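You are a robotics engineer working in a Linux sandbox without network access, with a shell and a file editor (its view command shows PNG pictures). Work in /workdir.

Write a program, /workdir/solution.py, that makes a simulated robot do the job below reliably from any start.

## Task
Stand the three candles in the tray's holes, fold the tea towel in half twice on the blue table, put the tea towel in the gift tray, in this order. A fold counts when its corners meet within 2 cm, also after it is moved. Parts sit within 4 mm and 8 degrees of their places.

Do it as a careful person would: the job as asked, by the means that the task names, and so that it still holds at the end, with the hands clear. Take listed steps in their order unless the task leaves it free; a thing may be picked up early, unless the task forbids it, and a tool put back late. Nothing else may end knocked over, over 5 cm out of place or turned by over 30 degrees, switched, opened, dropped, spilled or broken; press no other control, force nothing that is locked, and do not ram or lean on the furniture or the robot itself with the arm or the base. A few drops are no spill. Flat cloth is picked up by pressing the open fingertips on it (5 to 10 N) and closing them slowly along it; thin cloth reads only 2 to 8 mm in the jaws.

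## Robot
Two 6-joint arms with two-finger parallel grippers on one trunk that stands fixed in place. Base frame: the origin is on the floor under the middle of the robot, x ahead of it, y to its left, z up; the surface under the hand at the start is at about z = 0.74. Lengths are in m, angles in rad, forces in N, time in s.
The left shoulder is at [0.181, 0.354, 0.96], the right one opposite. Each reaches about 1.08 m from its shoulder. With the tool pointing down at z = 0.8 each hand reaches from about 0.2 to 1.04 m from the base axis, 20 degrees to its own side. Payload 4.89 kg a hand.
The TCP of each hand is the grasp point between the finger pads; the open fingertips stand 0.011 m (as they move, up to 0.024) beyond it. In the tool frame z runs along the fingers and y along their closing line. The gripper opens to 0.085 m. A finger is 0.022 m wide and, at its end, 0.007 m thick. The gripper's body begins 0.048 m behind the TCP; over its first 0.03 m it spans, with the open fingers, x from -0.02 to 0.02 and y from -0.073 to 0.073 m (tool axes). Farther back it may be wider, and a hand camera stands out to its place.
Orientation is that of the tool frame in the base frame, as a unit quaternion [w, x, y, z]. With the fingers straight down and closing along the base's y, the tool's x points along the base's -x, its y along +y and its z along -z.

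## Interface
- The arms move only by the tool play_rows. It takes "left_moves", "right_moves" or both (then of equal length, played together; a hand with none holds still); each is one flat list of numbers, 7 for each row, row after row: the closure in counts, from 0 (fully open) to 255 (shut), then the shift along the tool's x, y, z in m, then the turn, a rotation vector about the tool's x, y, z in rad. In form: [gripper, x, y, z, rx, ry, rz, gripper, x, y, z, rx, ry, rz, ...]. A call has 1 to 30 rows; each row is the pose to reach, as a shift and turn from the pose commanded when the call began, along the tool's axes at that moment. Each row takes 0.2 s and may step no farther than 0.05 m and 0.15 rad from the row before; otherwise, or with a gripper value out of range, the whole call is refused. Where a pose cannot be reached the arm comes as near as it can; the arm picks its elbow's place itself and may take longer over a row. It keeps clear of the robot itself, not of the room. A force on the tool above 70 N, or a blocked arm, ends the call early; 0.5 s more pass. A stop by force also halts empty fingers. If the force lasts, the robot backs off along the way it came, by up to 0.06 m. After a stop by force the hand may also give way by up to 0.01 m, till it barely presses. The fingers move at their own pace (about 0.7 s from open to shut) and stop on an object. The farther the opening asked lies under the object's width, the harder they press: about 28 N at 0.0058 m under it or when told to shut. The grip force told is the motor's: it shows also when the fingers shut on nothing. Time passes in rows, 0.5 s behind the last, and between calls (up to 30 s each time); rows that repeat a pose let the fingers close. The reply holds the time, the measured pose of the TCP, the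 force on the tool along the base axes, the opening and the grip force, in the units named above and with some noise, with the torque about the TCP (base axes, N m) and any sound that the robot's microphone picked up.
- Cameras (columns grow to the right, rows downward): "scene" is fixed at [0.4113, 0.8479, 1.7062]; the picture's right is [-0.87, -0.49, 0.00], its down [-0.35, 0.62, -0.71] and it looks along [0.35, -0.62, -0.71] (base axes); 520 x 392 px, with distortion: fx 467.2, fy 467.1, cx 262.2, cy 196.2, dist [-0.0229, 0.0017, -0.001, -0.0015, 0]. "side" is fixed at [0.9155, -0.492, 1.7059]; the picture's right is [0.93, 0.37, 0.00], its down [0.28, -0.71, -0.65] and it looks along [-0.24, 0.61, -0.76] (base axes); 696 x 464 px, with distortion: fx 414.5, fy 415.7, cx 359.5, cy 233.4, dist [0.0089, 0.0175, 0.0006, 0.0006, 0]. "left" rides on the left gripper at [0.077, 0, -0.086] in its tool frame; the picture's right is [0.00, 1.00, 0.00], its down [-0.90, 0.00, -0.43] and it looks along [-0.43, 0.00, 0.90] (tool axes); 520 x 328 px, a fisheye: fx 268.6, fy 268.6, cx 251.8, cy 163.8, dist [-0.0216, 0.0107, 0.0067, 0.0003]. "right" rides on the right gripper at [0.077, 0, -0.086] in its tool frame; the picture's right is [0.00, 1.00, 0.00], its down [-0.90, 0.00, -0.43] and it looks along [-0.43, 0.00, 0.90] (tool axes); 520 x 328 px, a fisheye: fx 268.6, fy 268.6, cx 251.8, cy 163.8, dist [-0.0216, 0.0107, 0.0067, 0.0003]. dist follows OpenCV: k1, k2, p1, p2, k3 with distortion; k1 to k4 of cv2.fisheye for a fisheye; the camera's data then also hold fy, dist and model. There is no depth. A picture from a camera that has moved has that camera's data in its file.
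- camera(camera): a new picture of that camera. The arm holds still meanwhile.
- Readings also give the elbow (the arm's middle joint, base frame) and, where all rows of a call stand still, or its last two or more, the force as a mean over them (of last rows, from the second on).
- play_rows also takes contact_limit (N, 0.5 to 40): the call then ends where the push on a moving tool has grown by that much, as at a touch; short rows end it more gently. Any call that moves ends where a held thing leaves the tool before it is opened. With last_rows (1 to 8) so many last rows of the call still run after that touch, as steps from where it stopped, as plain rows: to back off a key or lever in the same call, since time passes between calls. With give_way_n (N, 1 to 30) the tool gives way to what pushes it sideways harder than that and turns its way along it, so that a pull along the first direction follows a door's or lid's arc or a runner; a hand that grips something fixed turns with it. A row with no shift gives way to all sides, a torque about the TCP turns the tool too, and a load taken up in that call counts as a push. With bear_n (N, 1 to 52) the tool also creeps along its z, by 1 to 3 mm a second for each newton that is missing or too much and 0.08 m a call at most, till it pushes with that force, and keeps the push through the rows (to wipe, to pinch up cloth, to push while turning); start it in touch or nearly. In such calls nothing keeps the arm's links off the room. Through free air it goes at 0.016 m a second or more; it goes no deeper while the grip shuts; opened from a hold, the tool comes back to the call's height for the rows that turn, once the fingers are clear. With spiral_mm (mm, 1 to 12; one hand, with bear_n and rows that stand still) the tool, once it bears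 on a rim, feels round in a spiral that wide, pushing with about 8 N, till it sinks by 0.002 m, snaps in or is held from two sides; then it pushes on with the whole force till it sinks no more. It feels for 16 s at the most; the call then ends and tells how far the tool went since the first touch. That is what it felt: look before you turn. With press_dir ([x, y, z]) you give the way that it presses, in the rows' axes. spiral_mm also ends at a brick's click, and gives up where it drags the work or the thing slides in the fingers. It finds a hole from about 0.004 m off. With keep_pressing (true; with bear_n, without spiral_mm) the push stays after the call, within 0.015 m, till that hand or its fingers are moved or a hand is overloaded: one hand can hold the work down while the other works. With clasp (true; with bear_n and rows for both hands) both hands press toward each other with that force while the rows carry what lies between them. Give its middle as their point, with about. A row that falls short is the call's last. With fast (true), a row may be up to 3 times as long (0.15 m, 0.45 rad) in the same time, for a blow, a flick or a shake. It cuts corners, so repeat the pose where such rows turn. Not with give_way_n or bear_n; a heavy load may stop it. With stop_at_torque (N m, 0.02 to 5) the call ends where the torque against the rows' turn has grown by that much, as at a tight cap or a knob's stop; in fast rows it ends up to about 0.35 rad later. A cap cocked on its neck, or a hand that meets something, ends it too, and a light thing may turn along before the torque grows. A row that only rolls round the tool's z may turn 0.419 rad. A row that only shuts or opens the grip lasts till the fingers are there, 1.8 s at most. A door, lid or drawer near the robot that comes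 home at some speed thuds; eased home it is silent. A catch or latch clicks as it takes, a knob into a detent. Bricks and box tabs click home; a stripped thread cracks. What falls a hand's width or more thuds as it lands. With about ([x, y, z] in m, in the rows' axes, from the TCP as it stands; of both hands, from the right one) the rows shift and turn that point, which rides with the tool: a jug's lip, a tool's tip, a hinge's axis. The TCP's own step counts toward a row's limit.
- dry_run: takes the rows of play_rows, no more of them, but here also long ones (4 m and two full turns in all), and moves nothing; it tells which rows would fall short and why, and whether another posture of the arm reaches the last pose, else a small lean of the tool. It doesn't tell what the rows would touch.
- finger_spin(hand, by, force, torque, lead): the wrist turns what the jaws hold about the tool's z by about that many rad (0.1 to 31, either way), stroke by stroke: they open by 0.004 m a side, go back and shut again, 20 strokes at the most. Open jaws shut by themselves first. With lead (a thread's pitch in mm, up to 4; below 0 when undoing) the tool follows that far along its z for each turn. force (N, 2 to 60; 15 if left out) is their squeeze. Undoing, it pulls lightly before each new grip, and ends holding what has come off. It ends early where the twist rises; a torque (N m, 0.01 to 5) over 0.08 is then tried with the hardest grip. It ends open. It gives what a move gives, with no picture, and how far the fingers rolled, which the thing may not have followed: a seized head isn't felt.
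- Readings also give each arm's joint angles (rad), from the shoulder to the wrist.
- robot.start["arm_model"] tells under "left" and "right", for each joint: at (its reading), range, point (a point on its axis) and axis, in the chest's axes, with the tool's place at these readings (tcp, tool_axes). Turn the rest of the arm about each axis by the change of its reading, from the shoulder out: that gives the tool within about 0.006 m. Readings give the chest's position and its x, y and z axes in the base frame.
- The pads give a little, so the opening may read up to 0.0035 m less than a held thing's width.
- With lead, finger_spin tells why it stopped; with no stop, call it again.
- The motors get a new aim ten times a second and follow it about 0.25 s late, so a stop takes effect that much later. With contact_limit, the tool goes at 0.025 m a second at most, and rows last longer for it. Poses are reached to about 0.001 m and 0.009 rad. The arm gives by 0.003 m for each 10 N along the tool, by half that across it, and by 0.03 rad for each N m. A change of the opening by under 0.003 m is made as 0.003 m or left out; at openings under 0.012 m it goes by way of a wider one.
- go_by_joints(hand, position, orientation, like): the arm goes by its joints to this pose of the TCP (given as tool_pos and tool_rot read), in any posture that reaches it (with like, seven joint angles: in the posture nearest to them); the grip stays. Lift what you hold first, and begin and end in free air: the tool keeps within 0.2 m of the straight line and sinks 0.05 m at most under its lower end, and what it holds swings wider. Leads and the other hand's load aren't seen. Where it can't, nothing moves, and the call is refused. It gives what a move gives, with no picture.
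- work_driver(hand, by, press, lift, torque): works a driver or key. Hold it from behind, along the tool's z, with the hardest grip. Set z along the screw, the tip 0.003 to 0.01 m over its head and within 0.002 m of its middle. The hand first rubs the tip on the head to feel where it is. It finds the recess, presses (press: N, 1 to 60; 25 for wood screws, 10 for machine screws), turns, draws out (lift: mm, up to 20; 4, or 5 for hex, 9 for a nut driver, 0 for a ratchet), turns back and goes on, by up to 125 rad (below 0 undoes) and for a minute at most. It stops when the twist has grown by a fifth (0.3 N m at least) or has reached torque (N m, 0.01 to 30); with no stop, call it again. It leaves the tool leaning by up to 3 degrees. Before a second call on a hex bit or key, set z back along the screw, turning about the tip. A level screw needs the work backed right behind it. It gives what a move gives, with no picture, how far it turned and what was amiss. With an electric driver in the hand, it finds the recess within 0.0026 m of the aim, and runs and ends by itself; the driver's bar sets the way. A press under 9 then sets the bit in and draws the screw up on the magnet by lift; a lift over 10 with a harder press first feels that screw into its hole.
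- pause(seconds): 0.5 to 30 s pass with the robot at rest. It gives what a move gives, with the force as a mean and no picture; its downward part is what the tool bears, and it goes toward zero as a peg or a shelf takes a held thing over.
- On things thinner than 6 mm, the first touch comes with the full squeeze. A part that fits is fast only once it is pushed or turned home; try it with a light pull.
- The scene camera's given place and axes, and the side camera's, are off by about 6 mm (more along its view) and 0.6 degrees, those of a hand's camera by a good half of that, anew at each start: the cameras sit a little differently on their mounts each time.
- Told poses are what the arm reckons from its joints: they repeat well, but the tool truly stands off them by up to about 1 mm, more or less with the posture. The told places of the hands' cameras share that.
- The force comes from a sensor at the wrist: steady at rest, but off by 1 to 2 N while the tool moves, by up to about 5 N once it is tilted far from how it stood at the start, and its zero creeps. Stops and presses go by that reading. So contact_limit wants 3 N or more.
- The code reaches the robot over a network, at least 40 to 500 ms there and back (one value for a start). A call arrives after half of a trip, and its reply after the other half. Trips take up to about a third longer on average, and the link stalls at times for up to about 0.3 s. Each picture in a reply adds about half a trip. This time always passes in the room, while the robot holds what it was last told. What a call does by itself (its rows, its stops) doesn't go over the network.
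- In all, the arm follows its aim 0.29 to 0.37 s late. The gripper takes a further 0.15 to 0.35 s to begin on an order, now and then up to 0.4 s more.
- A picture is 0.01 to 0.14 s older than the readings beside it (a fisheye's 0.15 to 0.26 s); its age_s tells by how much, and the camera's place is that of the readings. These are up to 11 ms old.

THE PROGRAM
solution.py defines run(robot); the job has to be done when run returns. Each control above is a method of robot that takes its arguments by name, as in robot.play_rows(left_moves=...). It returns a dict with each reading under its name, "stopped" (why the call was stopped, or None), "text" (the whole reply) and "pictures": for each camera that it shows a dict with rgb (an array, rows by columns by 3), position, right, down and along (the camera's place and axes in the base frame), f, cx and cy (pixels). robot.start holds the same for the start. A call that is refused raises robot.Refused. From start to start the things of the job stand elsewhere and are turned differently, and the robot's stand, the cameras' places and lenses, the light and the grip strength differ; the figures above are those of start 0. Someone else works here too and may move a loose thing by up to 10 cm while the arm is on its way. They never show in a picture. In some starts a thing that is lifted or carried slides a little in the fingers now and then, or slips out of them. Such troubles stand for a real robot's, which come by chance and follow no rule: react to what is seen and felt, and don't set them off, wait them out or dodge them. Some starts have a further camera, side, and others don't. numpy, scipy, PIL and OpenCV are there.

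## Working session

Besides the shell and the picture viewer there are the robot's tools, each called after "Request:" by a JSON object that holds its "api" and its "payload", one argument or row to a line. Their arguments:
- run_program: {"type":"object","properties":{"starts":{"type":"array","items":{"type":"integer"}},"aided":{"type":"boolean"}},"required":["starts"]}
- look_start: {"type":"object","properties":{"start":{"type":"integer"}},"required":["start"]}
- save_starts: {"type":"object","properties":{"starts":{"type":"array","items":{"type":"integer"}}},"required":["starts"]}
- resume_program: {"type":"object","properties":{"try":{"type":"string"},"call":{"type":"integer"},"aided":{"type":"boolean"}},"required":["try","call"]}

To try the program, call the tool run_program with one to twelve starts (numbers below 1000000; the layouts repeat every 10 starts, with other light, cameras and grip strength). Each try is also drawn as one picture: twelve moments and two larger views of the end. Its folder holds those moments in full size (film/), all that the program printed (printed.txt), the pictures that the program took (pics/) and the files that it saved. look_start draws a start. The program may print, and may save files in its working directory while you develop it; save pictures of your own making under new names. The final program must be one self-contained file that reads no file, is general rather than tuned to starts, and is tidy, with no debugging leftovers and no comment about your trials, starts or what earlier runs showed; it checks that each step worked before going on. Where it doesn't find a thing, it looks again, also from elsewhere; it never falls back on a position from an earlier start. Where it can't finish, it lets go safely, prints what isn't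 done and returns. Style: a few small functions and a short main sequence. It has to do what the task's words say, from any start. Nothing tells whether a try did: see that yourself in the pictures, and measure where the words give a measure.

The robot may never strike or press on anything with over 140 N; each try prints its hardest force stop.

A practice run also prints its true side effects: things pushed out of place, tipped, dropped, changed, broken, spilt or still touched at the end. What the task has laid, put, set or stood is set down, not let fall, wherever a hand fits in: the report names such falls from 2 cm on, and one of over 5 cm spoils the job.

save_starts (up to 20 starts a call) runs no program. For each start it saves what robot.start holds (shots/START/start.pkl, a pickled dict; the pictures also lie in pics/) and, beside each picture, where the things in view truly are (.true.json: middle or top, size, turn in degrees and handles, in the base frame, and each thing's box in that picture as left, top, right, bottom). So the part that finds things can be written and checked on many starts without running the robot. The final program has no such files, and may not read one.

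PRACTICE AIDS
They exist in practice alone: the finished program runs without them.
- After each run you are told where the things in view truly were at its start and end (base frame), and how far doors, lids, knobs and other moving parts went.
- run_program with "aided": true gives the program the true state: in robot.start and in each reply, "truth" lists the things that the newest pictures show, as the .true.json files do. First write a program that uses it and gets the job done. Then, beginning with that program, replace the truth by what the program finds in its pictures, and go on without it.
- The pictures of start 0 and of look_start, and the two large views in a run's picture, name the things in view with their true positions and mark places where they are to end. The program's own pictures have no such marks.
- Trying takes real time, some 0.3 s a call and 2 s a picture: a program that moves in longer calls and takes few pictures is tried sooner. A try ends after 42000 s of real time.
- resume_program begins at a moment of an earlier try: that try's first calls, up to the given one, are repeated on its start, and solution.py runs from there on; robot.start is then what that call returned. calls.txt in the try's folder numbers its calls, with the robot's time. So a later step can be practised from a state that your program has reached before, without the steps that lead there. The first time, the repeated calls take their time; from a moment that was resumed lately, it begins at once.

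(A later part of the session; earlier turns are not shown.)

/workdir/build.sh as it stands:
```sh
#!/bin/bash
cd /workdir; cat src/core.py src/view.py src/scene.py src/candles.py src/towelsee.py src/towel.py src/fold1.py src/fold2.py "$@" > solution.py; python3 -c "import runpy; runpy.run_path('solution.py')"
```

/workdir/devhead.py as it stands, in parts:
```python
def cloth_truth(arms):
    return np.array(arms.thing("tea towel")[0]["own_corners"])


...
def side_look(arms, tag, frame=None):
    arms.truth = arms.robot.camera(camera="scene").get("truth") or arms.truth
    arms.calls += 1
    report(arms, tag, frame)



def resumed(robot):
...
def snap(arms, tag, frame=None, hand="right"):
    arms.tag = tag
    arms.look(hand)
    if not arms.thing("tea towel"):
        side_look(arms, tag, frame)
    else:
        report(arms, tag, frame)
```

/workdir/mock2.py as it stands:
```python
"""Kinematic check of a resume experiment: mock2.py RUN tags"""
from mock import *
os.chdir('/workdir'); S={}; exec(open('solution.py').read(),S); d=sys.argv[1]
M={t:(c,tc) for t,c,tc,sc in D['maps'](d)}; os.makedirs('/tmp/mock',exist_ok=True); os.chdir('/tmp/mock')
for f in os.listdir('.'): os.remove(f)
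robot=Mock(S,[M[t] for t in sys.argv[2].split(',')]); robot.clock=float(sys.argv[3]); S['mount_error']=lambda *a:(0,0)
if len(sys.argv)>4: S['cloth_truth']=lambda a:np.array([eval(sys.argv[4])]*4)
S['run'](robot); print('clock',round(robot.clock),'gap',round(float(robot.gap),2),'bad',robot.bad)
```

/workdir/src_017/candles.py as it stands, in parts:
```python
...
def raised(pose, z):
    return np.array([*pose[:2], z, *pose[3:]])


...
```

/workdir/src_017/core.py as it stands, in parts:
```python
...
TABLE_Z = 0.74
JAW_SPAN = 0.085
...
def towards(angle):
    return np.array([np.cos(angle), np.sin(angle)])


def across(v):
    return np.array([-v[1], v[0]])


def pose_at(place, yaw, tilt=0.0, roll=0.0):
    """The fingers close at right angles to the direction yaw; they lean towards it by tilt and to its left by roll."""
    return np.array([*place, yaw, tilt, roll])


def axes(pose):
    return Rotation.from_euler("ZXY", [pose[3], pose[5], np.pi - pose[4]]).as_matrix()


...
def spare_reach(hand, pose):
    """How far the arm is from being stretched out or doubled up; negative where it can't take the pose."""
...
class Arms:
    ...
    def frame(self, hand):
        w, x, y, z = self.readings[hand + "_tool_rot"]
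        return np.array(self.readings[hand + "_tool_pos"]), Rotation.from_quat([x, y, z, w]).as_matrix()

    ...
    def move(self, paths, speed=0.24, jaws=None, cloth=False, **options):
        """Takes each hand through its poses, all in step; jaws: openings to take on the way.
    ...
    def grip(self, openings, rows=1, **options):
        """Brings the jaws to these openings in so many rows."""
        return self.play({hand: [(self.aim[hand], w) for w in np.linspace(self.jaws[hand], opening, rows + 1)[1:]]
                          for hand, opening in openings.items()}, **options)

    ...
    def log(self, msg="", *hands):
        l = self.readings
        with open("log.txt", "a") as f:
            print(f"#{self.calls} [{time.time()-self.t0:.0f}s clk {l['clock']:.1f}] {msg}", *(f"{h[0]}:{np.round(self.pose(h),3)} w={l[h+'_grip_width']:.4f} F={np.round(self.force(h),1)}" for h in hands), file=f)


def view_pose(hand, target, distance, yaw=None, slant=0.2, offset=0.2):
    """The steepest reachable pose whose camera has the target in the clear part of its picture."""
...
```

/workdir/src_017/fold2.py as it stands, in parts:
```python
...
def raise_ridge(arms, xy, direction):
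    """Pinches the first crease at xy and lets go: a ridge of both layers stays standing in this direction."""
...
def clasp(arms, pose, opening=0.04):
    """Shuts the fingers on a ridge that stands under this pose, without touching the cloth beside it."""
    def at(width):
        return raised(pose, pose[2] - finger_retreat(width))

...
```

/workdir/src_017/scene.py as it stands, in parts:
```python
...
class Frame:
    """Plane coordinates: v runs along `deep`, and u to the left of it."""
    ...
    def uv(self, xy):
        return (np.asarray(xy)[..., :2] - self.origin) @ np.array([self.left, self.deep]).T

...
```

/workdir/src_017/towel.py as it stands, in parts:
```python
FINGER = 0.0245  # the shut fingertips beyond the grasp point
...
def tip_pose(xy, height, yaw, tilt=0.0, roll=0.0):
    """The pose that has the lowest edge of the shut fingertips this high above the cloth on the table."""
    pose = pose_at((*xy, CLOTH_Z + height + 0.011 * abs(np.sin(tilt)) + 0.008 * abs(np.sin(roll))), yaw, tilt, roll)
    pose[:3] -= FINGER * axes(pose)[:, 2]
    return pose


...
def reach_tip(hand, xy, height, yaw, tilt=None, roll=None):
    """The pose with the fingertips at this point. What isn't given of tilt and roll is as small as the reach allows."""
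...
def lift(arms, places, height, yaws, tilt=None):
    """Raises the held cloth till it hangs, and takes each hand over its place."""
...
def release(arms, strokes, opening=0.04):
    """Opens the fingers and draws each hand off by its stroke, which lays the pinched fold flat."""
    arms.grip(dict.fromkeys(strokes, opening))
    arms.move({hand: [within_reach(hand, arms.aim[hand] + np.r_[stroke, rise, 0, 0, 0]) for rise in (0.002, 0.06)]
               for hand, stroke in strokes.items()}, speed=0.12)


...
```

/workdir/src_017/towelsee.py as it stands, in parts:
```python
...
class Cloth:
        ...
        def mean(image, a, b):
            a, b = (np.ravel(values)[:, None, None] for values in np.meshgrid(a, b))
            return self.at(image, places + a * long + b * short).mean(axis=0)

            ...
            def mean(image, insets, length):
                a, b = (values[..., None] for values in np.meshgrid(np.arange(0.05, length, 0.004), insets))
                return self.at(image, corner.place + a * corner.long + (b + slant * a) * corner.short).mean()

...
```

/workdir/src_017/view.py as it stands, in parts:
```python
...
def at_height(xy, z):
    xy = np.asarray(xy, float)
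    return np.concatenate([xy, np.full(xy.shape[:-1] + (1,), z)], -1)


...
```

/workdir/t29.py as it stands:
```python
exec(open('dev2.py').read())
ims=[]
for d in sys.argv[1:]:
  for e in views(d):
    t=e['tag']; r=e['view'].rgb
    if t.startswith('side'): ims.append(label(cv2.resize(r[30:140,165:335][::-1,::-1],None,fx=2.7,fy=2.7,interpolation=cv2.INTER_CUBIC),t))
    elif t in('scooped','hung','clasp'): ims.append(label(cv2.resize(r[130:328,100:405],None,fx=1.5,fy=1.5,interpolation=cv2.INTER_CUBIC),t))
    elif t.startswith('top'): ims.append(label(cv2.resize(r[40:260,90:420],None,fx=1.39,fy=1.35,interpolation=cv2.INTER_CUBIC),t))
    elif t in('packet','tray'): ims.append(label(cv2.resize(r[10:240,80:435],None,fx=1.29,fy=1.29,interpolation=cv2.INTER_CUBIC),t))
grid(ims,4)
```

View /workdir/pics/m.png

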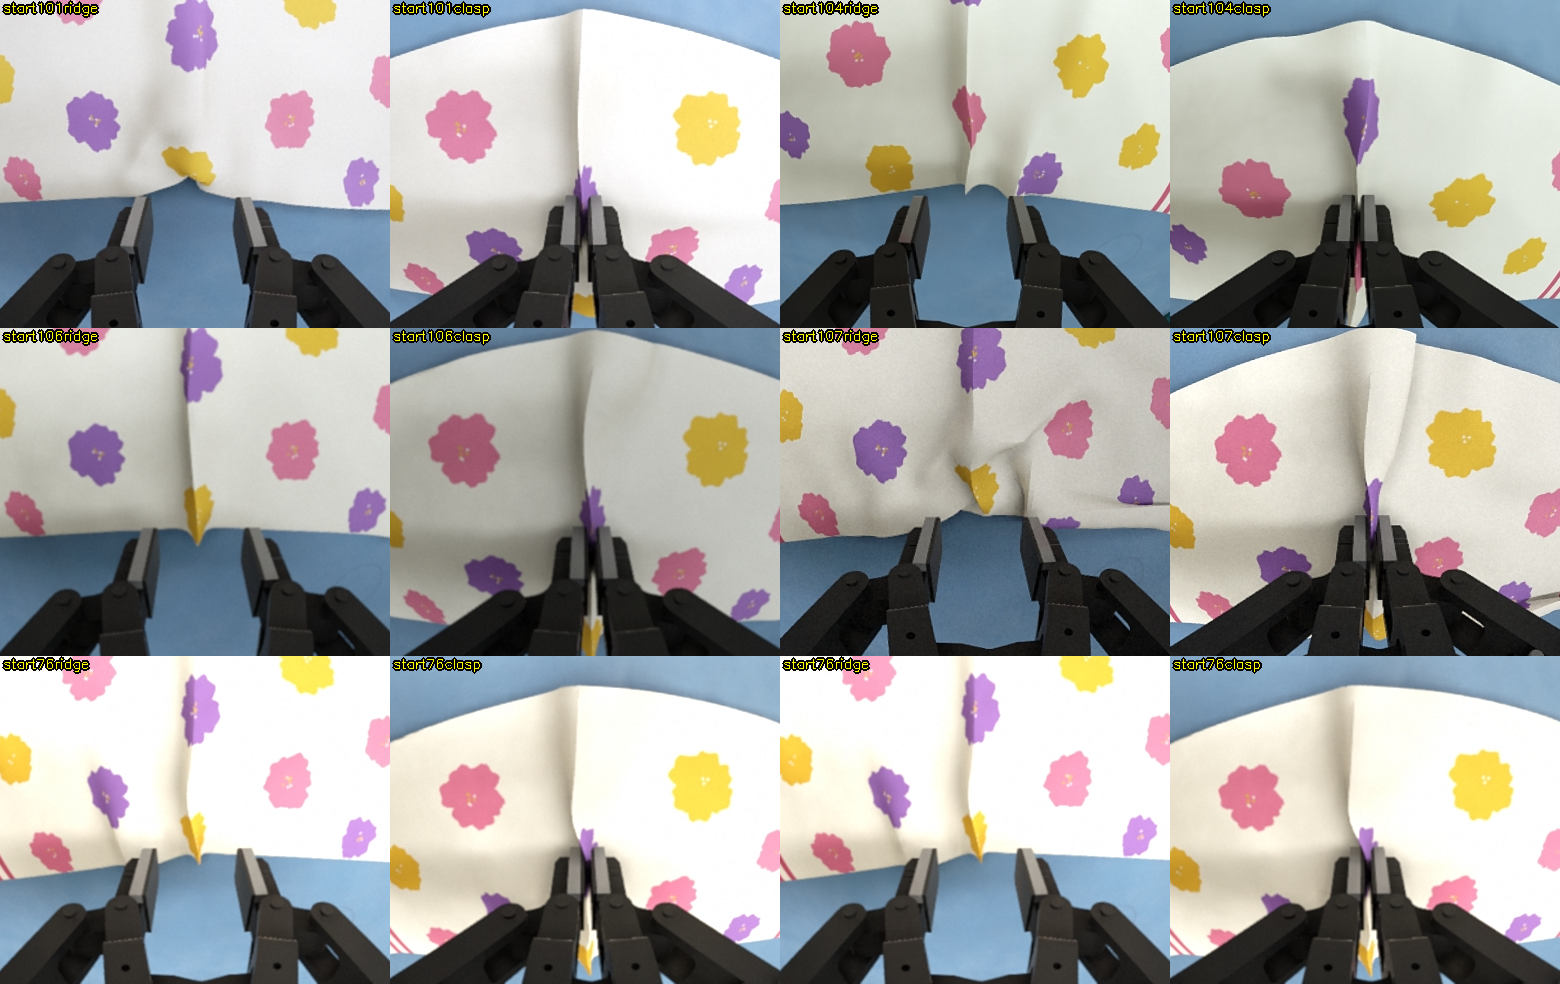

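```bash
cd /workdir
sed -i 's/self.readings\["text"\].split("clock")\[0\]\[:300\].replace("\\n", " | ")/self.text()[:400]/' src/core.py; grep -n SHORT src/core.py
cat > exp_r4.py <<'E'


def peek(arms, tag, frame):
    side_look(arms, tag, frame)


def lean_pose(frame, u, v, z, yaw, lean, opening=0.0):
    """Shut fingertips at this place, pointing along the frame's v by lean."""
    pose = pose_at((*frame.at(u, v), TABLE_Z + z), yaw, 0, lean * np.sign(across(towards(yaw)) @ frame.deep))
    pose[:3] -= FINGER * axes(pose)[:, 2]
    return pose


def nudge(arms, frame, spot, by, floor, tag, force=3):
    yaw = arms.aim["right"][3]
    pose = tip_pose(frame.at(*spot), floor, yaw)
    arms.move({"right": [raised(pose, max(arms.aim["right"][2], pose[2] + 0.02)), raised(pose, pose[2] + 0.016)]}, jaws={"right": 0})
    arms.move({"right": [raised(pose, pose[2] - 0.004)]}, contact_limit=force)
    arms.log("pressed", "right")
    end = arms.aim["right"] + np.r_[frame.at(*by) - frame.origin, 0, 0, 0, 0]
    arms.move({"right": [end]}, 0.04)
    arms.log("dragged", "right")
    arms.move({"right": [raised(end, end[2] + 0.03)]})
    peek(arms, f"{tag} at {np.round(spot, 3)} by {by}", frame)


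def top_view(arms, frame, v, tag):
    arms.move({"right": [raised(arms.aim["right"], max(arms.aim["right"][2], 0.86)), view_pose("right", at_height(frame.at(0, v), TABLE_Z), 0.36, frame.yaw, 0, 0.2)]}, jaws={"right": JAW_SPAN})
    snap(arms, tag, frame)


def run(robot):
    arms, scene, p = resumed(robot)
    edge, depth = Frame(*p["edge"]), 0.174
    raise_ridge(arms, edge.at(0, depth - 0.018), edge.deep)
    clasp(arms, reach_tip("right", edge.at(0, depth / 2 + 0.003), 0.006, arms.aim["right"][3], roll=0))
    brink = Frame((0.59, -0.08), (1, 0))
    yaw = -np.pi / 2
    lift(arms, {"right": brink.at(0, 0.42)}, 0.27, {"right": yaw}, 0)
    way = [lean_pose(brink, 0, v, z, yaw, lean) for v, z, lean in ((0.35, 0.17, 0.2), (0.21, 0.05, 0.4), (0.06, 0.018, 0.5), (0.01, 0.012, 0.9), (-0.01, 0.006, 0.9))]
    arms.move({"right": way, "left": [view_pose("left", at_height(brink.at(0, -0.01), TABLE_Z), 0.34, brink.yaw - np.pi / 2, 1.1, 0.15)]}, 0.2, cloth=True)
    snap(arms, "side held", brink, "left")
    arms.grip({"right": 0.075})
    snap(arms, "side open", brink, "left")
    back = lean_pose(brink, 0, -0.065, 0.006, yaw, 0.9)
    arms.move({"right": [back, lean_pose(brink, 0, -0.06, 0.1, yaw, 0.4)]})
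    top_view(arms, brink, 0.1, "packet")
    c = brink.uv(cloth_truth(arms)); side = np.sign(c[:, 0].mean()); tail = c[:, 1].mean()
    for spot, by in (((0, tail - 0.04), (-0.015, 0)), ((0.045, tail - 0.04), (0, 0.015)), ((0.045, tail - 0.04), (0.015, 0)),
                     ((0.045, tail - 0.04), (0, -0.015)), ((0.045, tail - 0.04), (-0.015, 0)), ((0.045, tail - 0.04), (0, 0.012))):
        nudge(arms, brink, (side * spot[0], spot[1]), (side * by[0], by[1]), 0, "nudged")
    top_view(arms, brink, 0.1, "packet")
    arms.move({"right": [lean_pose(brink, 0, -0.06, 0.1, yaw, 0.4), back, way[-1]]}, jaws={"right": 0.075})
    snap(arms, "side again", brink, "left")
    arms.grip({"right": 0}, 5)
    arms.log("regripped", "right")
    snap(arms, "side shut", brink, "left")
    tray = scene.tray
    yaw = np.pi / 2
    arms.move({"right": [lean_pose(brink, 0, 0, 0.06, -yaw, 0.6), tip_pose(brink.at(0, 0.1), 0.22, -yaw), tip_pose(brink.at(0, 0.05), 0.3, -yaw)], "left": [arms.rest["left"]]}, cloth=True)
    for k, way in enumerate(([(-0.45, 0.055), (-0.2, 0.055), (-0.12, 0.04), (-0.083, 0.017)],
                             [(-0.45, 0.052), (-0.3, 0.052), (-0.27, 0.02), (-0.083, 0.017)],
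                             [(-0.45, 0.052), (-0.3, 0.052), (-0.27, 0.02), (-0.083, 0.017)])):
        lift(arms, {"right": tray.at(0, -0.45)}, 0.31, {"right": yaw}, 0)
        arms.move({"right": [reach_tip("right", tray.at(0, v), h, yaw, 0) for v, h in way]}, (0.15, 0.15, 0.24)[k], cloth=True)
        peek(arms, f"tray held {k}", tray)
    release(arms, {"right": 0.004 * tray.deep}, 0.03)
    top_view(arms, tray, -0.19, "tray")
    for n in range(2):
        c = tray.uv(cloth_truth(arms)); side = np.sign(c[:, 0].mean()); by = c[1:].mean(axis=0) - c[0]
        nudge(arms, tray, (side * 0.025, -0.27), tuple(np.round(by, 3)), 0.005, "tray nudged")
    top_view(arms, tray, -0.19, "tray")
E
./build.sh scenes.py devhead.py exp_r4.py && python3 mock2.py 013_start76 strip 275 "[0.81,-0.02,0.74]"; cat /tmp/mock/log.txt | cut -c1-150 | head -60
```

```text
171:                self.log(f"SHORT {off:.3f} " + self.text()[:400], hand)  # dev
clock 390 gap 0.19 bad 0
#0 [0s clk 275.0] resumed 013_start76:122
#4 [0s clk 280.8] pinched 0.055 r:[ 0.769 -0.012  0.759 -0.01   0.     0.   ] w=0.0030 F=[0 0 0]
#9 [0s clk 287.2] clasped 0.04 r:[ 0.703 -0.011  0.772 -0.01   0.     0.   ] w=0.0030 F=[0 0 0]
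#10 [0s clk 291.2] lifted r:[ 0.996 -0.08   1.036 -1.571  0.     0.6  ] w=0.0030 F=[0 0 0]
#12 [0s clk 297.4] == side held: [[317, 32, 1], [-169, 26, 3], [-178, 29, 0], [311, 39, 0]] open 0.5 top 0.75 pairs [9, 10, 480, 486, 489, 495]
#14 [0s clk 298.4] == side open: [[317, 32, 1], [-169, 26, 3], [-178, 29, 0], [311, 39, 0]] open 0.5 top 0.75 pairs [9, 10, 480, 486, 489, 495]
#17 [0s clk 303.8] == packet: [[317, 32, 1], [-169, 26, 3], [-178, 29, 0], [311, 39, 0]] open 0.5 top 0.75 pairs [9, 10, 480, 486, 489, 495]
#19 [0s clk 307.0] pressed r:[ 0.77  -0.08   0.766  0.     0.     0.   ] w=0.0030 F=[0 0 0]
#20 [0s clk 308.2] dragged r:[ 0.77  -0.095  0.766  0.     0.     0.   ] w=0.0030 F=[0 0 0]
#22 [0s clk 309.2] == nudged at [0.   0.18] by (np.float64(-0.015), 0): [[317, 32, 1], [-169, 26, 3], [-178, 29, 0], [311, 39, 0]] open 0.5 top 0.75 p
#24 [0s clk 311.6] pressed r:[ 0.77  -0.035  0.766  0.     0.     0.   ] w=0.0030 F=[0 0 0]
#25 [0s clk 312.8] dragged r:[ 0.785 -0.035  0.766  0.     0.     0.   ] w=0.0030 F=[0 0 0]
#27 [0s clk 313.8] == nudged at [0.045 0.18 ] by (np.float64(0.0), 0.015): [[317, 32, 1], [-169, 26, 3], [-178, 29, 0], [311, 39, 0]] open 0.5 top 0.7
#29 [0s clk 316.0] pressed r:[ 0.77  -0.035  0.766  0.     0.     0.   ] w=0.0030 F=[0 0 0]
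#30 [0s clk 317.2] dragged r:[ 0.77  -0.02   0.766  0.     0.     0.   ] w=0.0030 F=[0 0 0]
#32 [0s clk 318.2] == nudged at [0.045 0.18 ] by (np.float64(0.015), 0): [[317, 32, 1], [-169, 26, 3], [-178, 29, 0], [311, 39, 0]] open 0.5 top 0.75 
#34 [0s clk 320.4] pressed r:[ 0.77  -0.035  0.766  0.     0.     0.   ] w=0.0030 F=[0 0 0]
#35 [0s clk 321.6] dragged r:[ 0.755 -0.035  0.766  0.     0.     0.   ] w=0.0030 F=[0 0 0]
#37 [0s clk 322.6] == nudged at [0.045 0.18 ] by (np.float64(0.0), -0.015): [[317, 32, 1], [-169, 26, 3], [-178, 29, 0], [311, 39, 0]] open 0.5 top 0.
#39 [0s clk 324.8] pressed r:[ 0.77  -0.035  0.766  0.     0.     0.   ] w=0.0030 F=[0 0 0]
#40 [0s clk 326.0] dragged r:[ 0.77  -0.05   0.766  0.     0.     0.   ] w=0.0030 F=[0 0 0]
#42 [0s clk 327.0] == nudged at [0.045 0.18 ] by (np.float64(-0.015), 0): [[317, 32, 1], [-169, 26, 3], [-178, 29, 0], [311, 39, 0]] open 0.5 top 0.75
#44 [0s clk 329.2] pressed r:[ 0.77  -0.035  0.766  0.     0.     0.   ] w=0.0030 F=[0 0 0]
#45 [0s clk 330.4] dragged r:[ 0.782 -0.035  0.766  0.     0.     0.   ] w=0.0030 F=[0 0 0]
#47 [0s clk 331.4] == nudged at [0.045 0.18 ] by (np.float64(0.0), 0.012): [[317, 32, 1], [-169, 26, 3], [-178, 29, 0], [311, 39, 0]] open 0.5 top 0.7
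#49 [0s clk 333.4] == packet: [[317, 32, 1], [-169, 26, 3], [-178, 29, 0], [311, 39, 0]] open 0.5 top 0.75 pairs [9, 10, 480, 486, 489, 495]
#51 [0s clk 337.8] == side again: [[317, 32, 1], [-169, 26, 3], [-178, 29, 0], [311, 39, 0]] open 0.5 top 0.75 pairs [9, 10, 480, 486, 489, 495]
#52 [0s clk 339.6] regripped r:[ 0.561 -0.08   0.761 -1.571  0.     0.9  ] w=0.0030 F=[0 0 0]
#53 [0s clk 339.6] == side shut: [[317, 32, 1], [-169, 26, 3], [-178, 29, 0], [311, 39, 0]] open 0.5 top 0.75 pairs [9, 10, 480, 486, 489, 495]
#55 [0s clk 350.6] lifted r:[ 0.505 -0.464  1.076  1.571  0.     0.   ] w=0.0030 F=[0 0 0]
#57 [0s clk 356.0] == tray held 0: [[701, -333, 1], [215, -339, 3], [206, -336, 0], [695, -326, 0]] open 0.5 top 0.75 pairs [9, 10, 480, 486, 489, 495
#58 [0s clk 359.6] lifted r:[ 0.505 -0.464  1.076  1.571  0.     0.   ] w=0.0030 F=[0 0 0]
#60 [0s clk 365.0] == tray held 1: [[701, -333, 1], [215, -339, 3], [206, -336, 0], [695, -326, 0]] open 0.5 top 0.75 pairs [9, 10, 480, 486, 489, 495
#61 [0s clk 368.6] lifted r:[ 0.505 -0.464  1.076  1.571  0.     0.   ] w=0.0030 F=[0 0 0]
#63 [0s clk 372.4] == tray held 2: [[701, -333, 1], [215, -339, 3], [206, -336, 0], [695, -326, 0]] open 0.5 top 0.75 pairs [9, 10, 480, 486, 489, 495
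#67 [0s clk 378.2] == tray: [[701, -333, 1], [215, -339, 3], [206, -336, 0], [695, -326, 0]] open 0.5 top 0.75 pairs [9, 10, 480, 486, 489, 495]
#69 [0s clk 381.6] pressed r:[ 0.685 -0.439  0.767  0.     0.     0.   ] w=0.0030 F=[0 0 0]
#70 [0s clk 382.6] dragged r:[ 0.685 -0.439  0.767  0.     0.     0.   ] w=0.0030 F=[0 0 0]
#72 [0s clk 383.6] == tray nudged at [ 0.025 -0.27 ] by (np.float64(0.0), np.float64(0.0)): [[701, -333, 1], [215, -339, 3], [206, -336, 0], [695, -32
#74 [0s clk 385.8] pressed r:[ 0.685 -0.439  0.767  0.     0.     0.   ] w=0.0030 F=[0 0 0]
#75 [0s clk 386.8] dragged r:[ 0.685 -0.439  0.767  0.     0.     0.   ] w=0.0030 F=[0 0 0]
#77 [0s clk 387.8] == tray nudged at [ 0.025 -0.27 ] by (np.float64(0.0), np.float64(0.0)): [[701, -333, 1], [215, -339, 3], [206, -336, 0], [695, -32
#79 [0s clk 390.0] == tray: [[701, -333, 1], [215, -339, 3], [206, -336, 0], [695, -326, 0]] open 0.5 top 0.75 pairs [9, 10, 480, 486, 489, 495]
```

Request:
{"api": "resume_program", "payload": {
  "try": "013_start76",
  "call": 122,
  "aided": true
}}

```text
start 76: the program ran to its end; ended at 418 s after 80 calls; force stops 3, the hardest at 91 N; side effects: none; picture: runs/020_start76/film.png
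truly, at the start (base frame, m): amber candle middle [0.86, 0.249, 0.775], turned -47.0 degrees; amber candle middle [0.982, 0.296, 0.775], turned 72.0 degrees; amber candle middle [0.778, 0.225, 0.775], turned -70.0 degrees; tea towel middle [0.774, -0.097, 0.763], its own corners [[0.892, -0.006, 0.741], [0.829, -0.137, 0.741], [0.655, -0.161, 0.741], [0.755, -0.02, 0.774]], 24% lying open; blue table top [0.93, -0.13, 0.74], turned -90.0 degrees; gift tray top [0.775, -0.465, 0.745], turned -90.0 degrees
truly, at the end (base frame, m): amber candle middle [1.19, -0.461, 0.78], turned -100.0 degrees; amber candle middle [1.192, -0.387, 0.78], turned 21.0 degrees; amber candle middle [1.189, -0.534, 0.78], turned -120.0 degrees; tea towel middle [0.736, -0.419, 0.744], its own corners [[0.596, -0.483, 0.741], [0.606, -0.447, 0.741], [0.598, -0.453, 0.742], [0.595, -0.449, 0.742]], 27% lying open; blue table top [0.93, -0.13, 0.74], turned -90.0 degrees; gift tray top [1.005, -0.457, 0.745], turned -91.0 degrees; gift tray middle [1.045, -0.458, 0.76], turned -91.0 degrees
```

```bash
cd /workdir; ls runs | tail -2; sed 's/np.float64//g; s/open 0.*pairs/pairs/; s/^#[0-9]* \[[0-9]*s clk \([0-9.]*\)\]/\1/' runs/020_start76/log.txt | cut -c1-220; python3 t29.py 020_start76
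```

```text
019_start76
020_start76
275.6 resumed 013_start76:122
285.5 pinched 0.055 r:[ 0.77  -0.012  0.766 -0.006  0.004  0.002] w=0.0036 F=[ 0.2 -0.4  9. ]
293.3 clasped 0.04 r:[ 0.703 -0.011  0.772 -0.006 -0.002 -0.   ] w=0.0032 F=[ 0.2 -0.3  0.1]
297.3 lifted r:[ 0.996 -0.078  1.036 -1.559  0.01   0.597] w=0.0032 F=[-0.4 -0.4 -1.1]
303.6 == side held: [[83, 219, 17], [59, 198, 0], [64, 211, 12], [71, 221, 10]] pairs [12, 14, 18, 21, 28, 36]
306.3 == side open: [[83, 219, 17], [59, 198, 0], [63, 212, 12], [71, 221, 9]] pairs [12, 15, 19, 22, 27, 36]
312.5 == packet: [[83, 219, 17], [59, 198, 0], [63, 212, 12], [71, 221, 9]] pairs [12, 15, 19, 22, 27, 36]
317.1 pressed r:[ 0.763 -0.08   0.768  0.004  0.006 -0.   ] w=0.0000 F=[-0.3 -0.2  2.6]
318.3 dragged r:[ 0.763 -0.094  0.768  0.004  0.008  0.002] w=0.0000 F=[0.9 1.  2.2]
319.4 == nudged at [0.    0.173] by ((-0.015), 0): [[61, 225, 10], [46, 202, 0], [51, 219, 0], [57, 226, 3]] pairs [8, 10, 15, 18, 27, 29]
322.9 pressed r:[ 0.763 -0.035  0.769  0.004 -0.004  0.006] w=0.0000 F=[-0.2 -0.3  1.6]
324.1 dragged r:[ 0.777 -0.035  0.769  0.004 -0.006  0.006] w=0.0000 F=[-1.   0.5  2.2]
325.1 == nudged at [0.045 0.173] by ((0.0), 0.015): [[59, 240, 2], [46, 215, 0], [47, 237, 0], [53, 245, 0]] pairs [8, 10, 13, 22, 28, 31]
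328.4 pressed r:[ 0.763 -0.034  0.769  0.004 -0.002 -0.004] w=0.0000 F=[ 0.3 -0.5  2.2]
329.6 dragged r:[ 0.763 -0.02   0.769  0.004 -0.    -0.004] w=0.0000 F=[ 0.4 -1.4  0.8]
330.7 == nudged at [0.045 0.173] by ((0.015), 0): [[76, 239, 2], [61, 215, 0], [63, 236, 0], [70, 244, 0]] pairs [8, 11, 13, 21, 28, 30]
334.0 pressed r:[ 0.763 -0.035  0.768  0.004  0.006 -0.   ] w=0.0000 F=[ 0.6 -1.1  1.3]
335.3 dragged r:[ 0.748 -0.035  0.768  0.004  0.008 -0.   ] w=0.0000 F=[ 1.3 -0.3  2.2]
336.3 == nudged at [0.045 0.173] by ((0.0), -0.015): [[80, 224, 3], [65, 201, 0], [68, 223, 0], [72, 229, 0]] pairs [7, 10, 12, 22, 28, 29]
339.7 pressed r:[ 0.763 -0.035  0.768  0.004 -0.    -0.004] w=0.0000 F=[-0.1 -0.6  1.7]
340.9 dragged r:[ 0.762 -0.049  0.768  0.004 -0.    -0.002] w=0.0000 F=[0.  1.4 2.3]
342.0 == nudged at [0.045 0.173] by ((-0.015), 0): [[66, 227, 1], [51, 202, 0], [57, 226, 0], [60, 232, 1]] pairs [7, 8, 9, 25, 29, 31]
345.3 pressed r:[ 0.763 -0.035  0.768  0.004 -0.002 -0.004] w=0.0000 F=[ 0.1 -0.2  1.8]
346.7 dragged r:[ 0.774 -0.035  0.769  0.004 -0.002 -0.004] w=0.0000 F=[-0.8 -1.2  0.7]
347.7 == nudged at [0.045 0.173] by ((0.0), 0.012): [[64, 238, 1], [50, 213, 0], [57, 237, 0], [58, 243, 1]] pairs [6, 7, 8, 25, 29, 31]
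350.2 == packet: [[64, 238, 1], [50, 213, 0], [57, 237, 0], [58, 243, 1]] pairs [6, 7, 8, 25, 29, 31]
355.0 == side again: [[64, 238, 1], [50, 213, 0], [57, 237, 0], [58, 243, 1]] pairs [6, 7, 8, 25, 29, 31]
358.4 regripped r:[ 0.562 -0.08   0.762 -1.574  0.     0.903] w=0.0032 F=[-0.4 -0.9  0.2]
358.4 == side shut: [[64, 236, 2], [50, 211, 0], [57, 236, 0], [58, 241, 1]] pairs [5, 7, 8, 26, 29, 31]
369.8 lifted r:[ 0.504 -0.463  1.076  1.568  0.001  0.001] w=0.0028 F=[-0.2  0.  -1.1]
375.9 SHORT 0.029 stops so far: 1, the hardest at 91 N | stopped in row 23 (right hand): the force on the tool passed its limit at 91 N (the readings are from after the stop); the commanded pose is now the measured one r
375.9 == tray held 0: [[-93, -324, 0], [-72, -322, 0], [-69, -331, 0], [-69, -333, 1]] pairs [2, 9, 11, 21, 25, 26]
379.7 lifted r:[ 0.502 -0.464  1.073  1.574  0.001 -0.001] w=0.0028 F=[ 0.5 -0.6 -0.9]
385.8 SHORT 0.034 stops so far: 2, the hardest at 91 N | stopped in row 23 (right hand): the force on the tool passed its limit at 84 N (the readings are from after the stop); the commanded pose is now the measured one r
385.8 == tray held 1: [[-101, -342, 0], [-63, -342, 0], [-72, -347, 1], [-70, -351, 2]] pairs [5, 10, 12, 29, 32, 38]
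389.8 lifted r:[ 0.504 -0.465  1.076  1.571  0.001  0.007] w=0.0028 F=[ 0.7 -0.2 -0.9]
394.2 SHORT 0.033 stops so far: 3, the hardest at 91 N | stopped in row 15 (right hand): the force on the tool passed its limit at 86 N (the readings are from after the stop); the commanded pose is now the measured one r
394.2 == tray held 2: [[-101, -339, 0], [-62, -338, 0], [-70, -344, 1], [-67, -348, 1]] pairs [5, 10, 11, 31, 35, 39]
401.1 == tray: [[-101, -338, 0], [-62, -338, 0], [-70, -344, 1], [-67, -348, 1]] pairs [5, 10, 11, 32, 35, 39]
405.5 pressed r:[ 0.686 -0.489  0.767  0.002 -0.004  0.002] w=0.0000 F=[ 0.  -0.5  2.9]
407.3 dragged r:[ 0.68  -0.454  0.768  0.    -0.006  0.   ] w=0.0000 F=[ 0.  -2.1  2.8]
408.4 == tray nudged at [-0.025 -0.27 ] by ((0.035), (-0.005)): [[-61, -352, 0], [-23, -347, 0], [-30, -354, 1], [-26, -358, 1]] pairs [6, 10, 11, 31, 36, 38]
412.1 pressed r:[ 0.685 -0.489  0.769  0.002  0.006 -0.002] w=0.0000 F=[ 0.3 -0.4  1.5]
414.0 dragged r:[ 0.684 -0.454  0.769  0.002  0.006 -0.002] w=0.0000 F=[ 0.6 -1.   1. ]
415.0 == tray nudged at [-0.025 -0.27 ] by ((0.035), (-0.001)): [[-19, -359, 0], [17, -349, 0], [11, -357, 1], [15, -360, 1]] pairs [5, 10, 11, 30, 34, 37]
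417.8 == tray: [[-19, -359, 0], [17, -349, 0], [11, -357, 1], [15, -360, 1]] pairs [5, 10, 11, 30, 34, 37]
```

View /workdir/runs/020_start76/film.png

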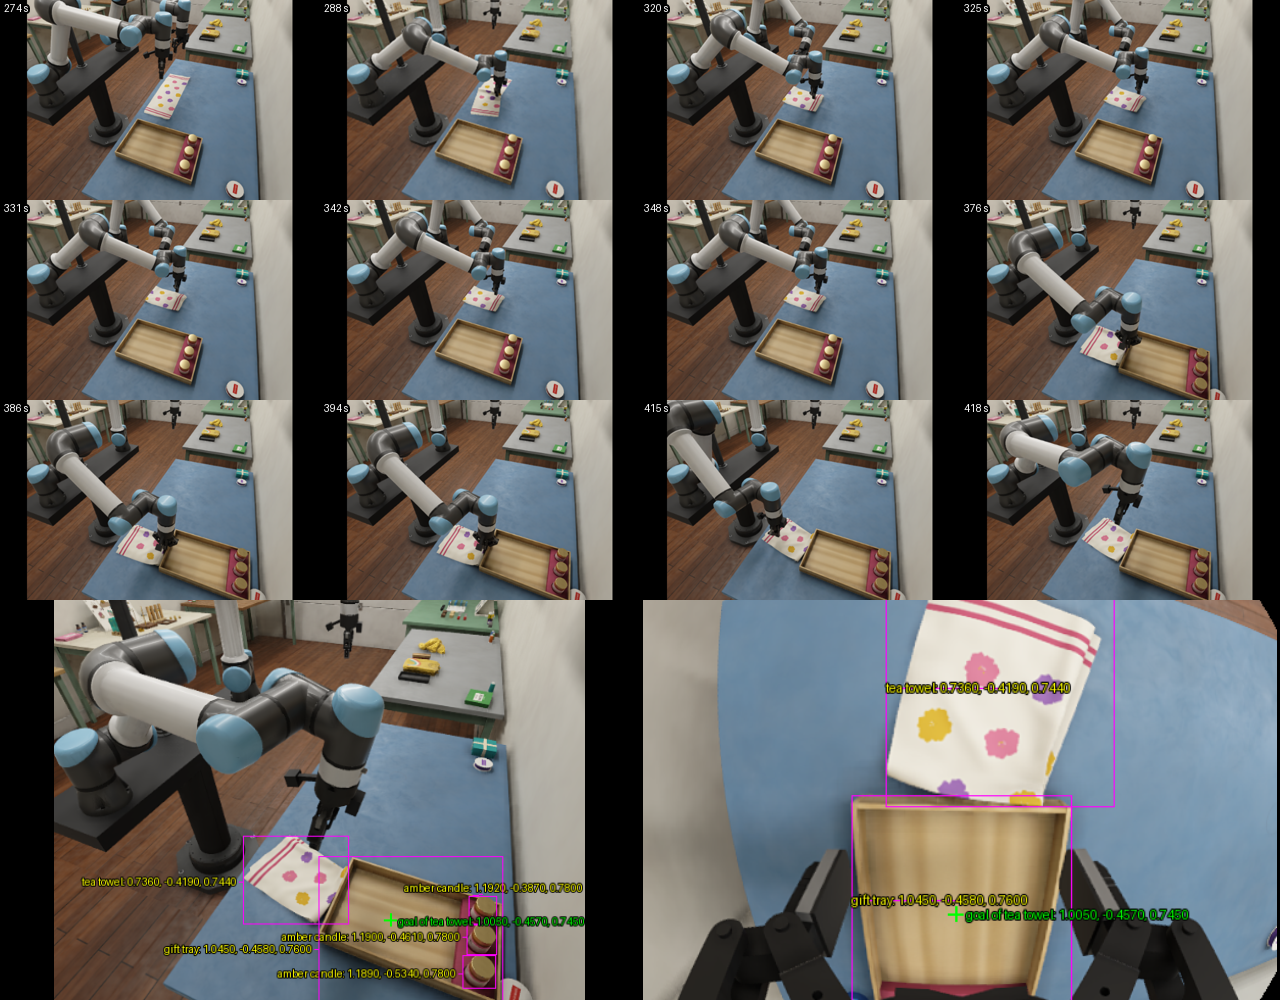

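View /workdir/pics/m.png

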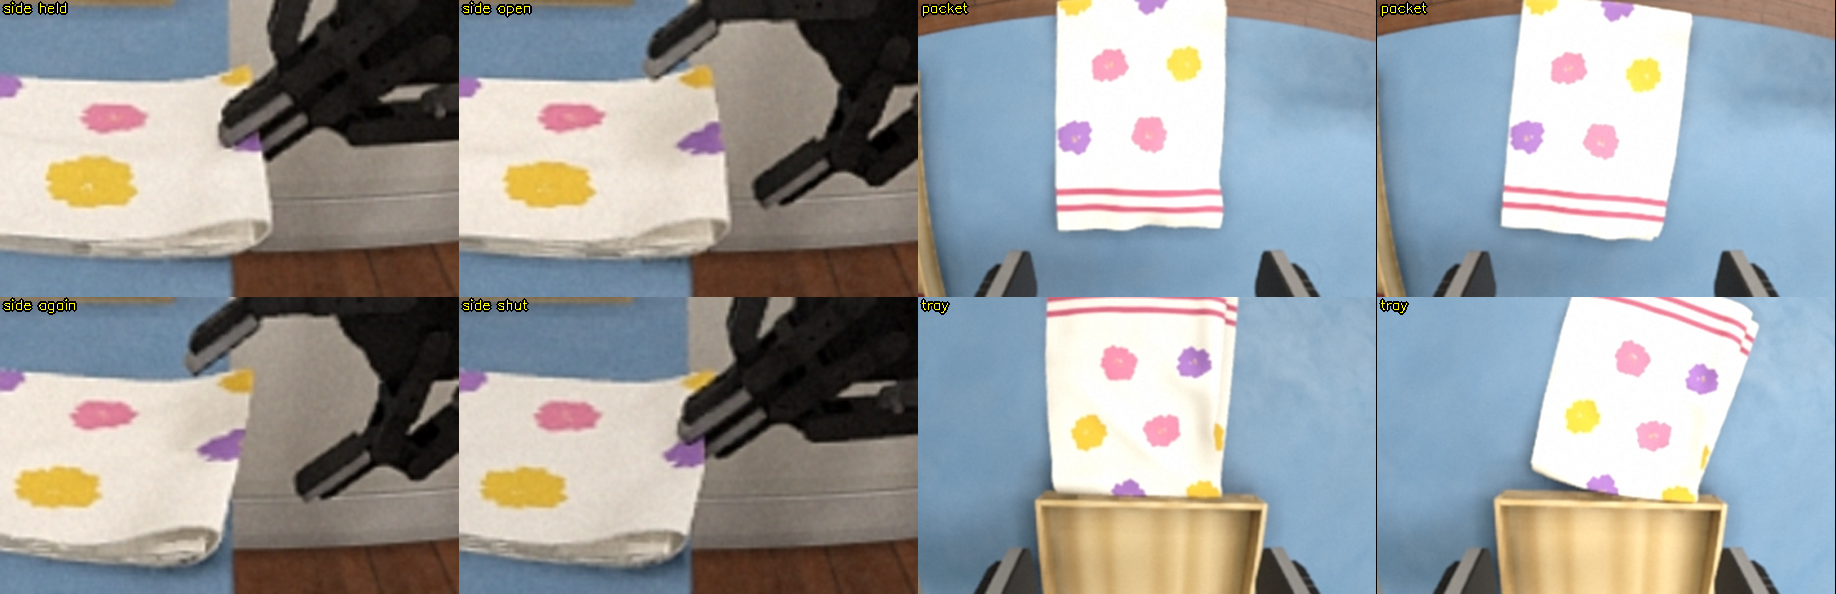

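```bash
cd /workdir; grep SHORT runs/020_start76/log.txt | cut -c200-; grep -h -B1 -A1 "force on the tool" runs/017_start106/log.txt | cut -c1-420
```

```text
anded pose is now the measured one r:[ 0.852 -0.464  0.804  1.578 -0.001  0.052] w=0.0028 F=[-5.  -0.4  2.3]
anded pose is now the measured one r:[ 0.838 -0.461  0.785  1.574  0.009  0.034] w=0.0024 F=[-4.4  1.3  2.4]
anded pose is now the measured one r:[ 0.839 -0.461  0.785  1.576  0.002  0.044] w=0.0024 F=[-4.2  0.3  1.3]
```

```bash
cd /workdir
cat > exp_r5.py <<'E'


def lean_pose(frame, u, v, z, yaw, lean):
    """Shut fingertips at this place, pointing along the frame's v by lean (as far as the arm reaches)."""
    for share in np.arange(1, -0.01, -0.05):
        pose = pose_at((*frame.at(u, v), TABLE_Z + z), yaw, 0, share * lean * np.sign(across(towards(yaw)) @ frame.deep))
        pose[:3] -= FINGER * axes(pose)[:, 2]
        if spare_reach("right", pose) > 0.01:
            break
    return pose


def top_view(arms, frame, v, tag):
    arms.move({"right": [raised(arms.aim["right"], max(arms.aim["right"][2], 0.86)), view_pose("right", at_height(frame.at(0, v), TABLE_Z), 0.36, frame.yaw, 0, 0.2)]}, jaws={"right": JAW_SPAN})
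    snap(arms, tag, frame)


def run(robot):
    arms, scene, p = resumed(robot)
    edge, depth = Frame(*p["edge"]), 0.174
    raise_ridge(arms, edge.at(0, depth - 0.018), edge.deep)
    clasp(arms, reach_tip("right", edge.at(0, depth / 2 + 0.003), 0.006, arms.aim["right"][3], roll=0))
    brink = Frame((0.59, -0.1), (1, 0))
    watch = view_pose("left", at_height(brink.at(0, -0.03), TABLE_Z + 0.12), 0.42, brink.yaw - np.pi / 2, 1.15, 0.15)

    def follow(way, yaw, speed=0.24, frame=brink, u=0, **more):
        arms.move({"right": [lean_pose(frame, u, v, z, yaw, lean) for v, z, lean in way], **more}, speed, cloth=True)

    def over(yaw, lean, sweep, tag, end=0.25):
        follow([(-0.06, 0.29, lean)], yaw, left=[watch])
        snap(arms, f"hang {tag}", brink, "left")
        arms.log("hung", "right")
        follow([(-0.06, sweep, lean), (0.1, sweep, lean), (end - 0.05, 0.03, min(lean, 0) / 2), (end, 0.013, min(lean, 0) / 4)], yaw, 0.2)
        side_look(arms, f"laid {tag}", brink)

    yaw = np.pi / 2
    arms.move({"right": [raised(arms.aim["right"], 0.86), lean_pose(brink, 0.06, 0.08, 0.22, 0.4, 0)]}, cloth=True)
    for lean, sweep in ((0.9, 0.05), (-1.1, 0.035), (0.9, 0.04), (-1.1, 0.028)):
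        over(yaw, lean, sweep, f"{lean} {sweep}")
        follow([(0.2, 0.12, 0), (0.1, 0.26, lean / 2)], yaw)
    yaw = -np.pi / 2
    follow([(0.1, 0.29, 0)], yaw)
    for k, way in enumerate(([(0.33, 0.17, 1.15), (0.2, 0.06, 1.15)], [(0.25, 0.2, 1.15), (0.12, 0.06, 1.15)])):
        follow([(0.15, 0.28, 1.15), (0.43, 0.27, 1.15)], yaw)
        follow([*way, (0.03, 0.03, 1.0), (-0.01, 0.012, 0.9)], yaw)
        side_look(arms, f"top-sweep {k}", brink)
    follow([(0.05, 0.2, 0.5)], yaw)
    over(yaw, 0, 0.025, "plain", 0.2)
    release(arms, {"right": 0.004 * brink.deep}, 0.03)
    top_view(arms, brink, 0.1, "packet")
    c = brink.uv(cloth_truth(arms)).mean(axis=0)
    u, tail = c[0] - np.sign(c[0]) * 0.07, min(c[1], -0.02)
    follow([(-0.06, 0.1, 0.4)], yaw, u=u, left=[view_pose("left", at_height(brink.at(0, -0.01), TABLE_Z), 0.34, brink.yaw - np.pi / 2, 1.1, 0.15)])
    follow([(-0.075, 0.006, 0.9), (min(tail + 0.026, -0.004), 0.006, 0.9)], yaw, u=u)
    snap(arms, "side open", brink, "left")
    arms.grip({"right": 0}, 5)
    arms.log("regripped", "right")
    snap(arms, "side shut", brink, "left")
    follow([(0.02, 0.1, 0.9), (0.05, 0.28, 0.9), (-0.03, 0.3, 0.9)], yaw, u=u, left=[watch])
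    snap(arms, "hang E", brink, "left")
    tray = scene.tray
    for k, (first, lean) in enumerate(((-0.085, 0.9), (-0.085, 0.3))):
        follow([(-0.22, 0.3, lean), (first, 0.28, lean)], yaw, frame=tray, u=u, left=[arms.rest["left"]])
        follow([(first, 0.22, lean), (-0.15, 0.15, lean), (-0.24, 0.07, lean / 2 + 0.1), (-0.285, 0.02, 0.3)], yaw, 0.15, frame=tray, u=u)
        side_look(arms, f"tray held {k}", tray)
    release(arms, {"right": 0.002 * tray.deep}, 0.025)
    top_view(arms, tray, -0.19, "tray")
E
./build.sh scenes.py devhead.py exp_r5.py && python3 mock2.py 013_start76 strip 275 "[0.56,-0.02,0.74]"; grep -E "hung|regr" /tmp/mock/log.txt | cut -c1-150
sed -i "s/    elif t in('packet','tray')/    elif t.startswith('hang'): ims.append(label(cv2.resize(r[0:230,80:435][::-1,::-1],None,fx=1.29,fy=1.29,interpolation=cv2.INTER_CUBIC),t))\n    elif t in('packet','tray')/" t29.py
```

```text
clock 389 gap 0.18 bad 0
#12 [0s clk 292.8] hung r:[ 0.511 -0.1    1.045  1.571  0.    -0.9  ] w=0.0030 F=[0 0 0]
#17 [0s clk 302.6] hung r:[ 0.552 -0.1    1.041  1.571  0.     1.1  ] w=0.0030 F=[0 0 0]
#22 [0s clk 311.6] hung r:[ 0.511 -0.1    1.045  1.571  0.    -0.9  ] w=0.0030 F=[0 0 0]
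#27 [0s clk 321.6] hung r:[ 0.552 -0.1    1.041  1.571  0.     1.1  ] w=0.0030 F=[0 0 0]
#40 [0s clk 349.8] hung r:[ 0.53  -0.1    1.055 -1.571  0.    -0.   ] w=0.0030 F=[0 0 0]
#50 [0s clk 366.4] regripped r:[ 0.567 -0.09   0.761 -1.571  0.     0.9  ] w=0.0030 F=[0 0 0]
```

Request:
{"api": "resume_program", "payload": {
  "try": "013_start76",
  "call": 122,
  "aided": true
}}

```text
start 76: the program ran to its end; ended at 419 s after 64 calls; force stops 0; side effects: none; picture: runs/021_start76/film.png
truly, at the start (base frame, m): amber candle middle [0.86, 0.249, 0.775], turned -47.0 degrees; amber candle middle [0.982, 0.296, 0.775], turned 72.0 degrees; amber candle middle [0.778, 0.225, 0.775], turned -70.0 degrees; tea towel middle [0.774, -0.097, 0.763], its own corners [[0.892, -0.006, 0.741], [0.829, -0.137, 0.741], [0.655, -0.161, 0.741], [0.755, -0.02, 0.774]], 24% lying open; blue table top [0.93, -0.13, 0.74], turned -90.0 degrees; gift tray top [0.775, -0.465, 0.745], turned -90.0 degrees
truly, at the end (base frame, m): amber candle middle [0.96, -0.465, 0.78], turned -99.0 degrees; amber candle middle [0.958, -0.391, 0.78], turned 22.0 degrees; amber candle middle [0.959, -0.538, 0.78], turned -119.0 degrees; tea towel middle [0.759, -0.484, 0.758], its own corners [[0.696, -0.513, 0.746], [0.645, -0.501, 0.757], [0.669, -0.464, 0.746], [0.677, -0.467, 0.746]], 20% lying open; blue table top [0.93, -0.13, 0.74], turned -90.0 degrees; gift tray top [0.775, -0.465, 0.745], turned -90.0 degrees; gift tray middle [0.815, -0.465, 0.76], turned -90.0 degrees; ribbon spool middle [1.182, -0.538, 0.75], turned -95.0 degrees
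```

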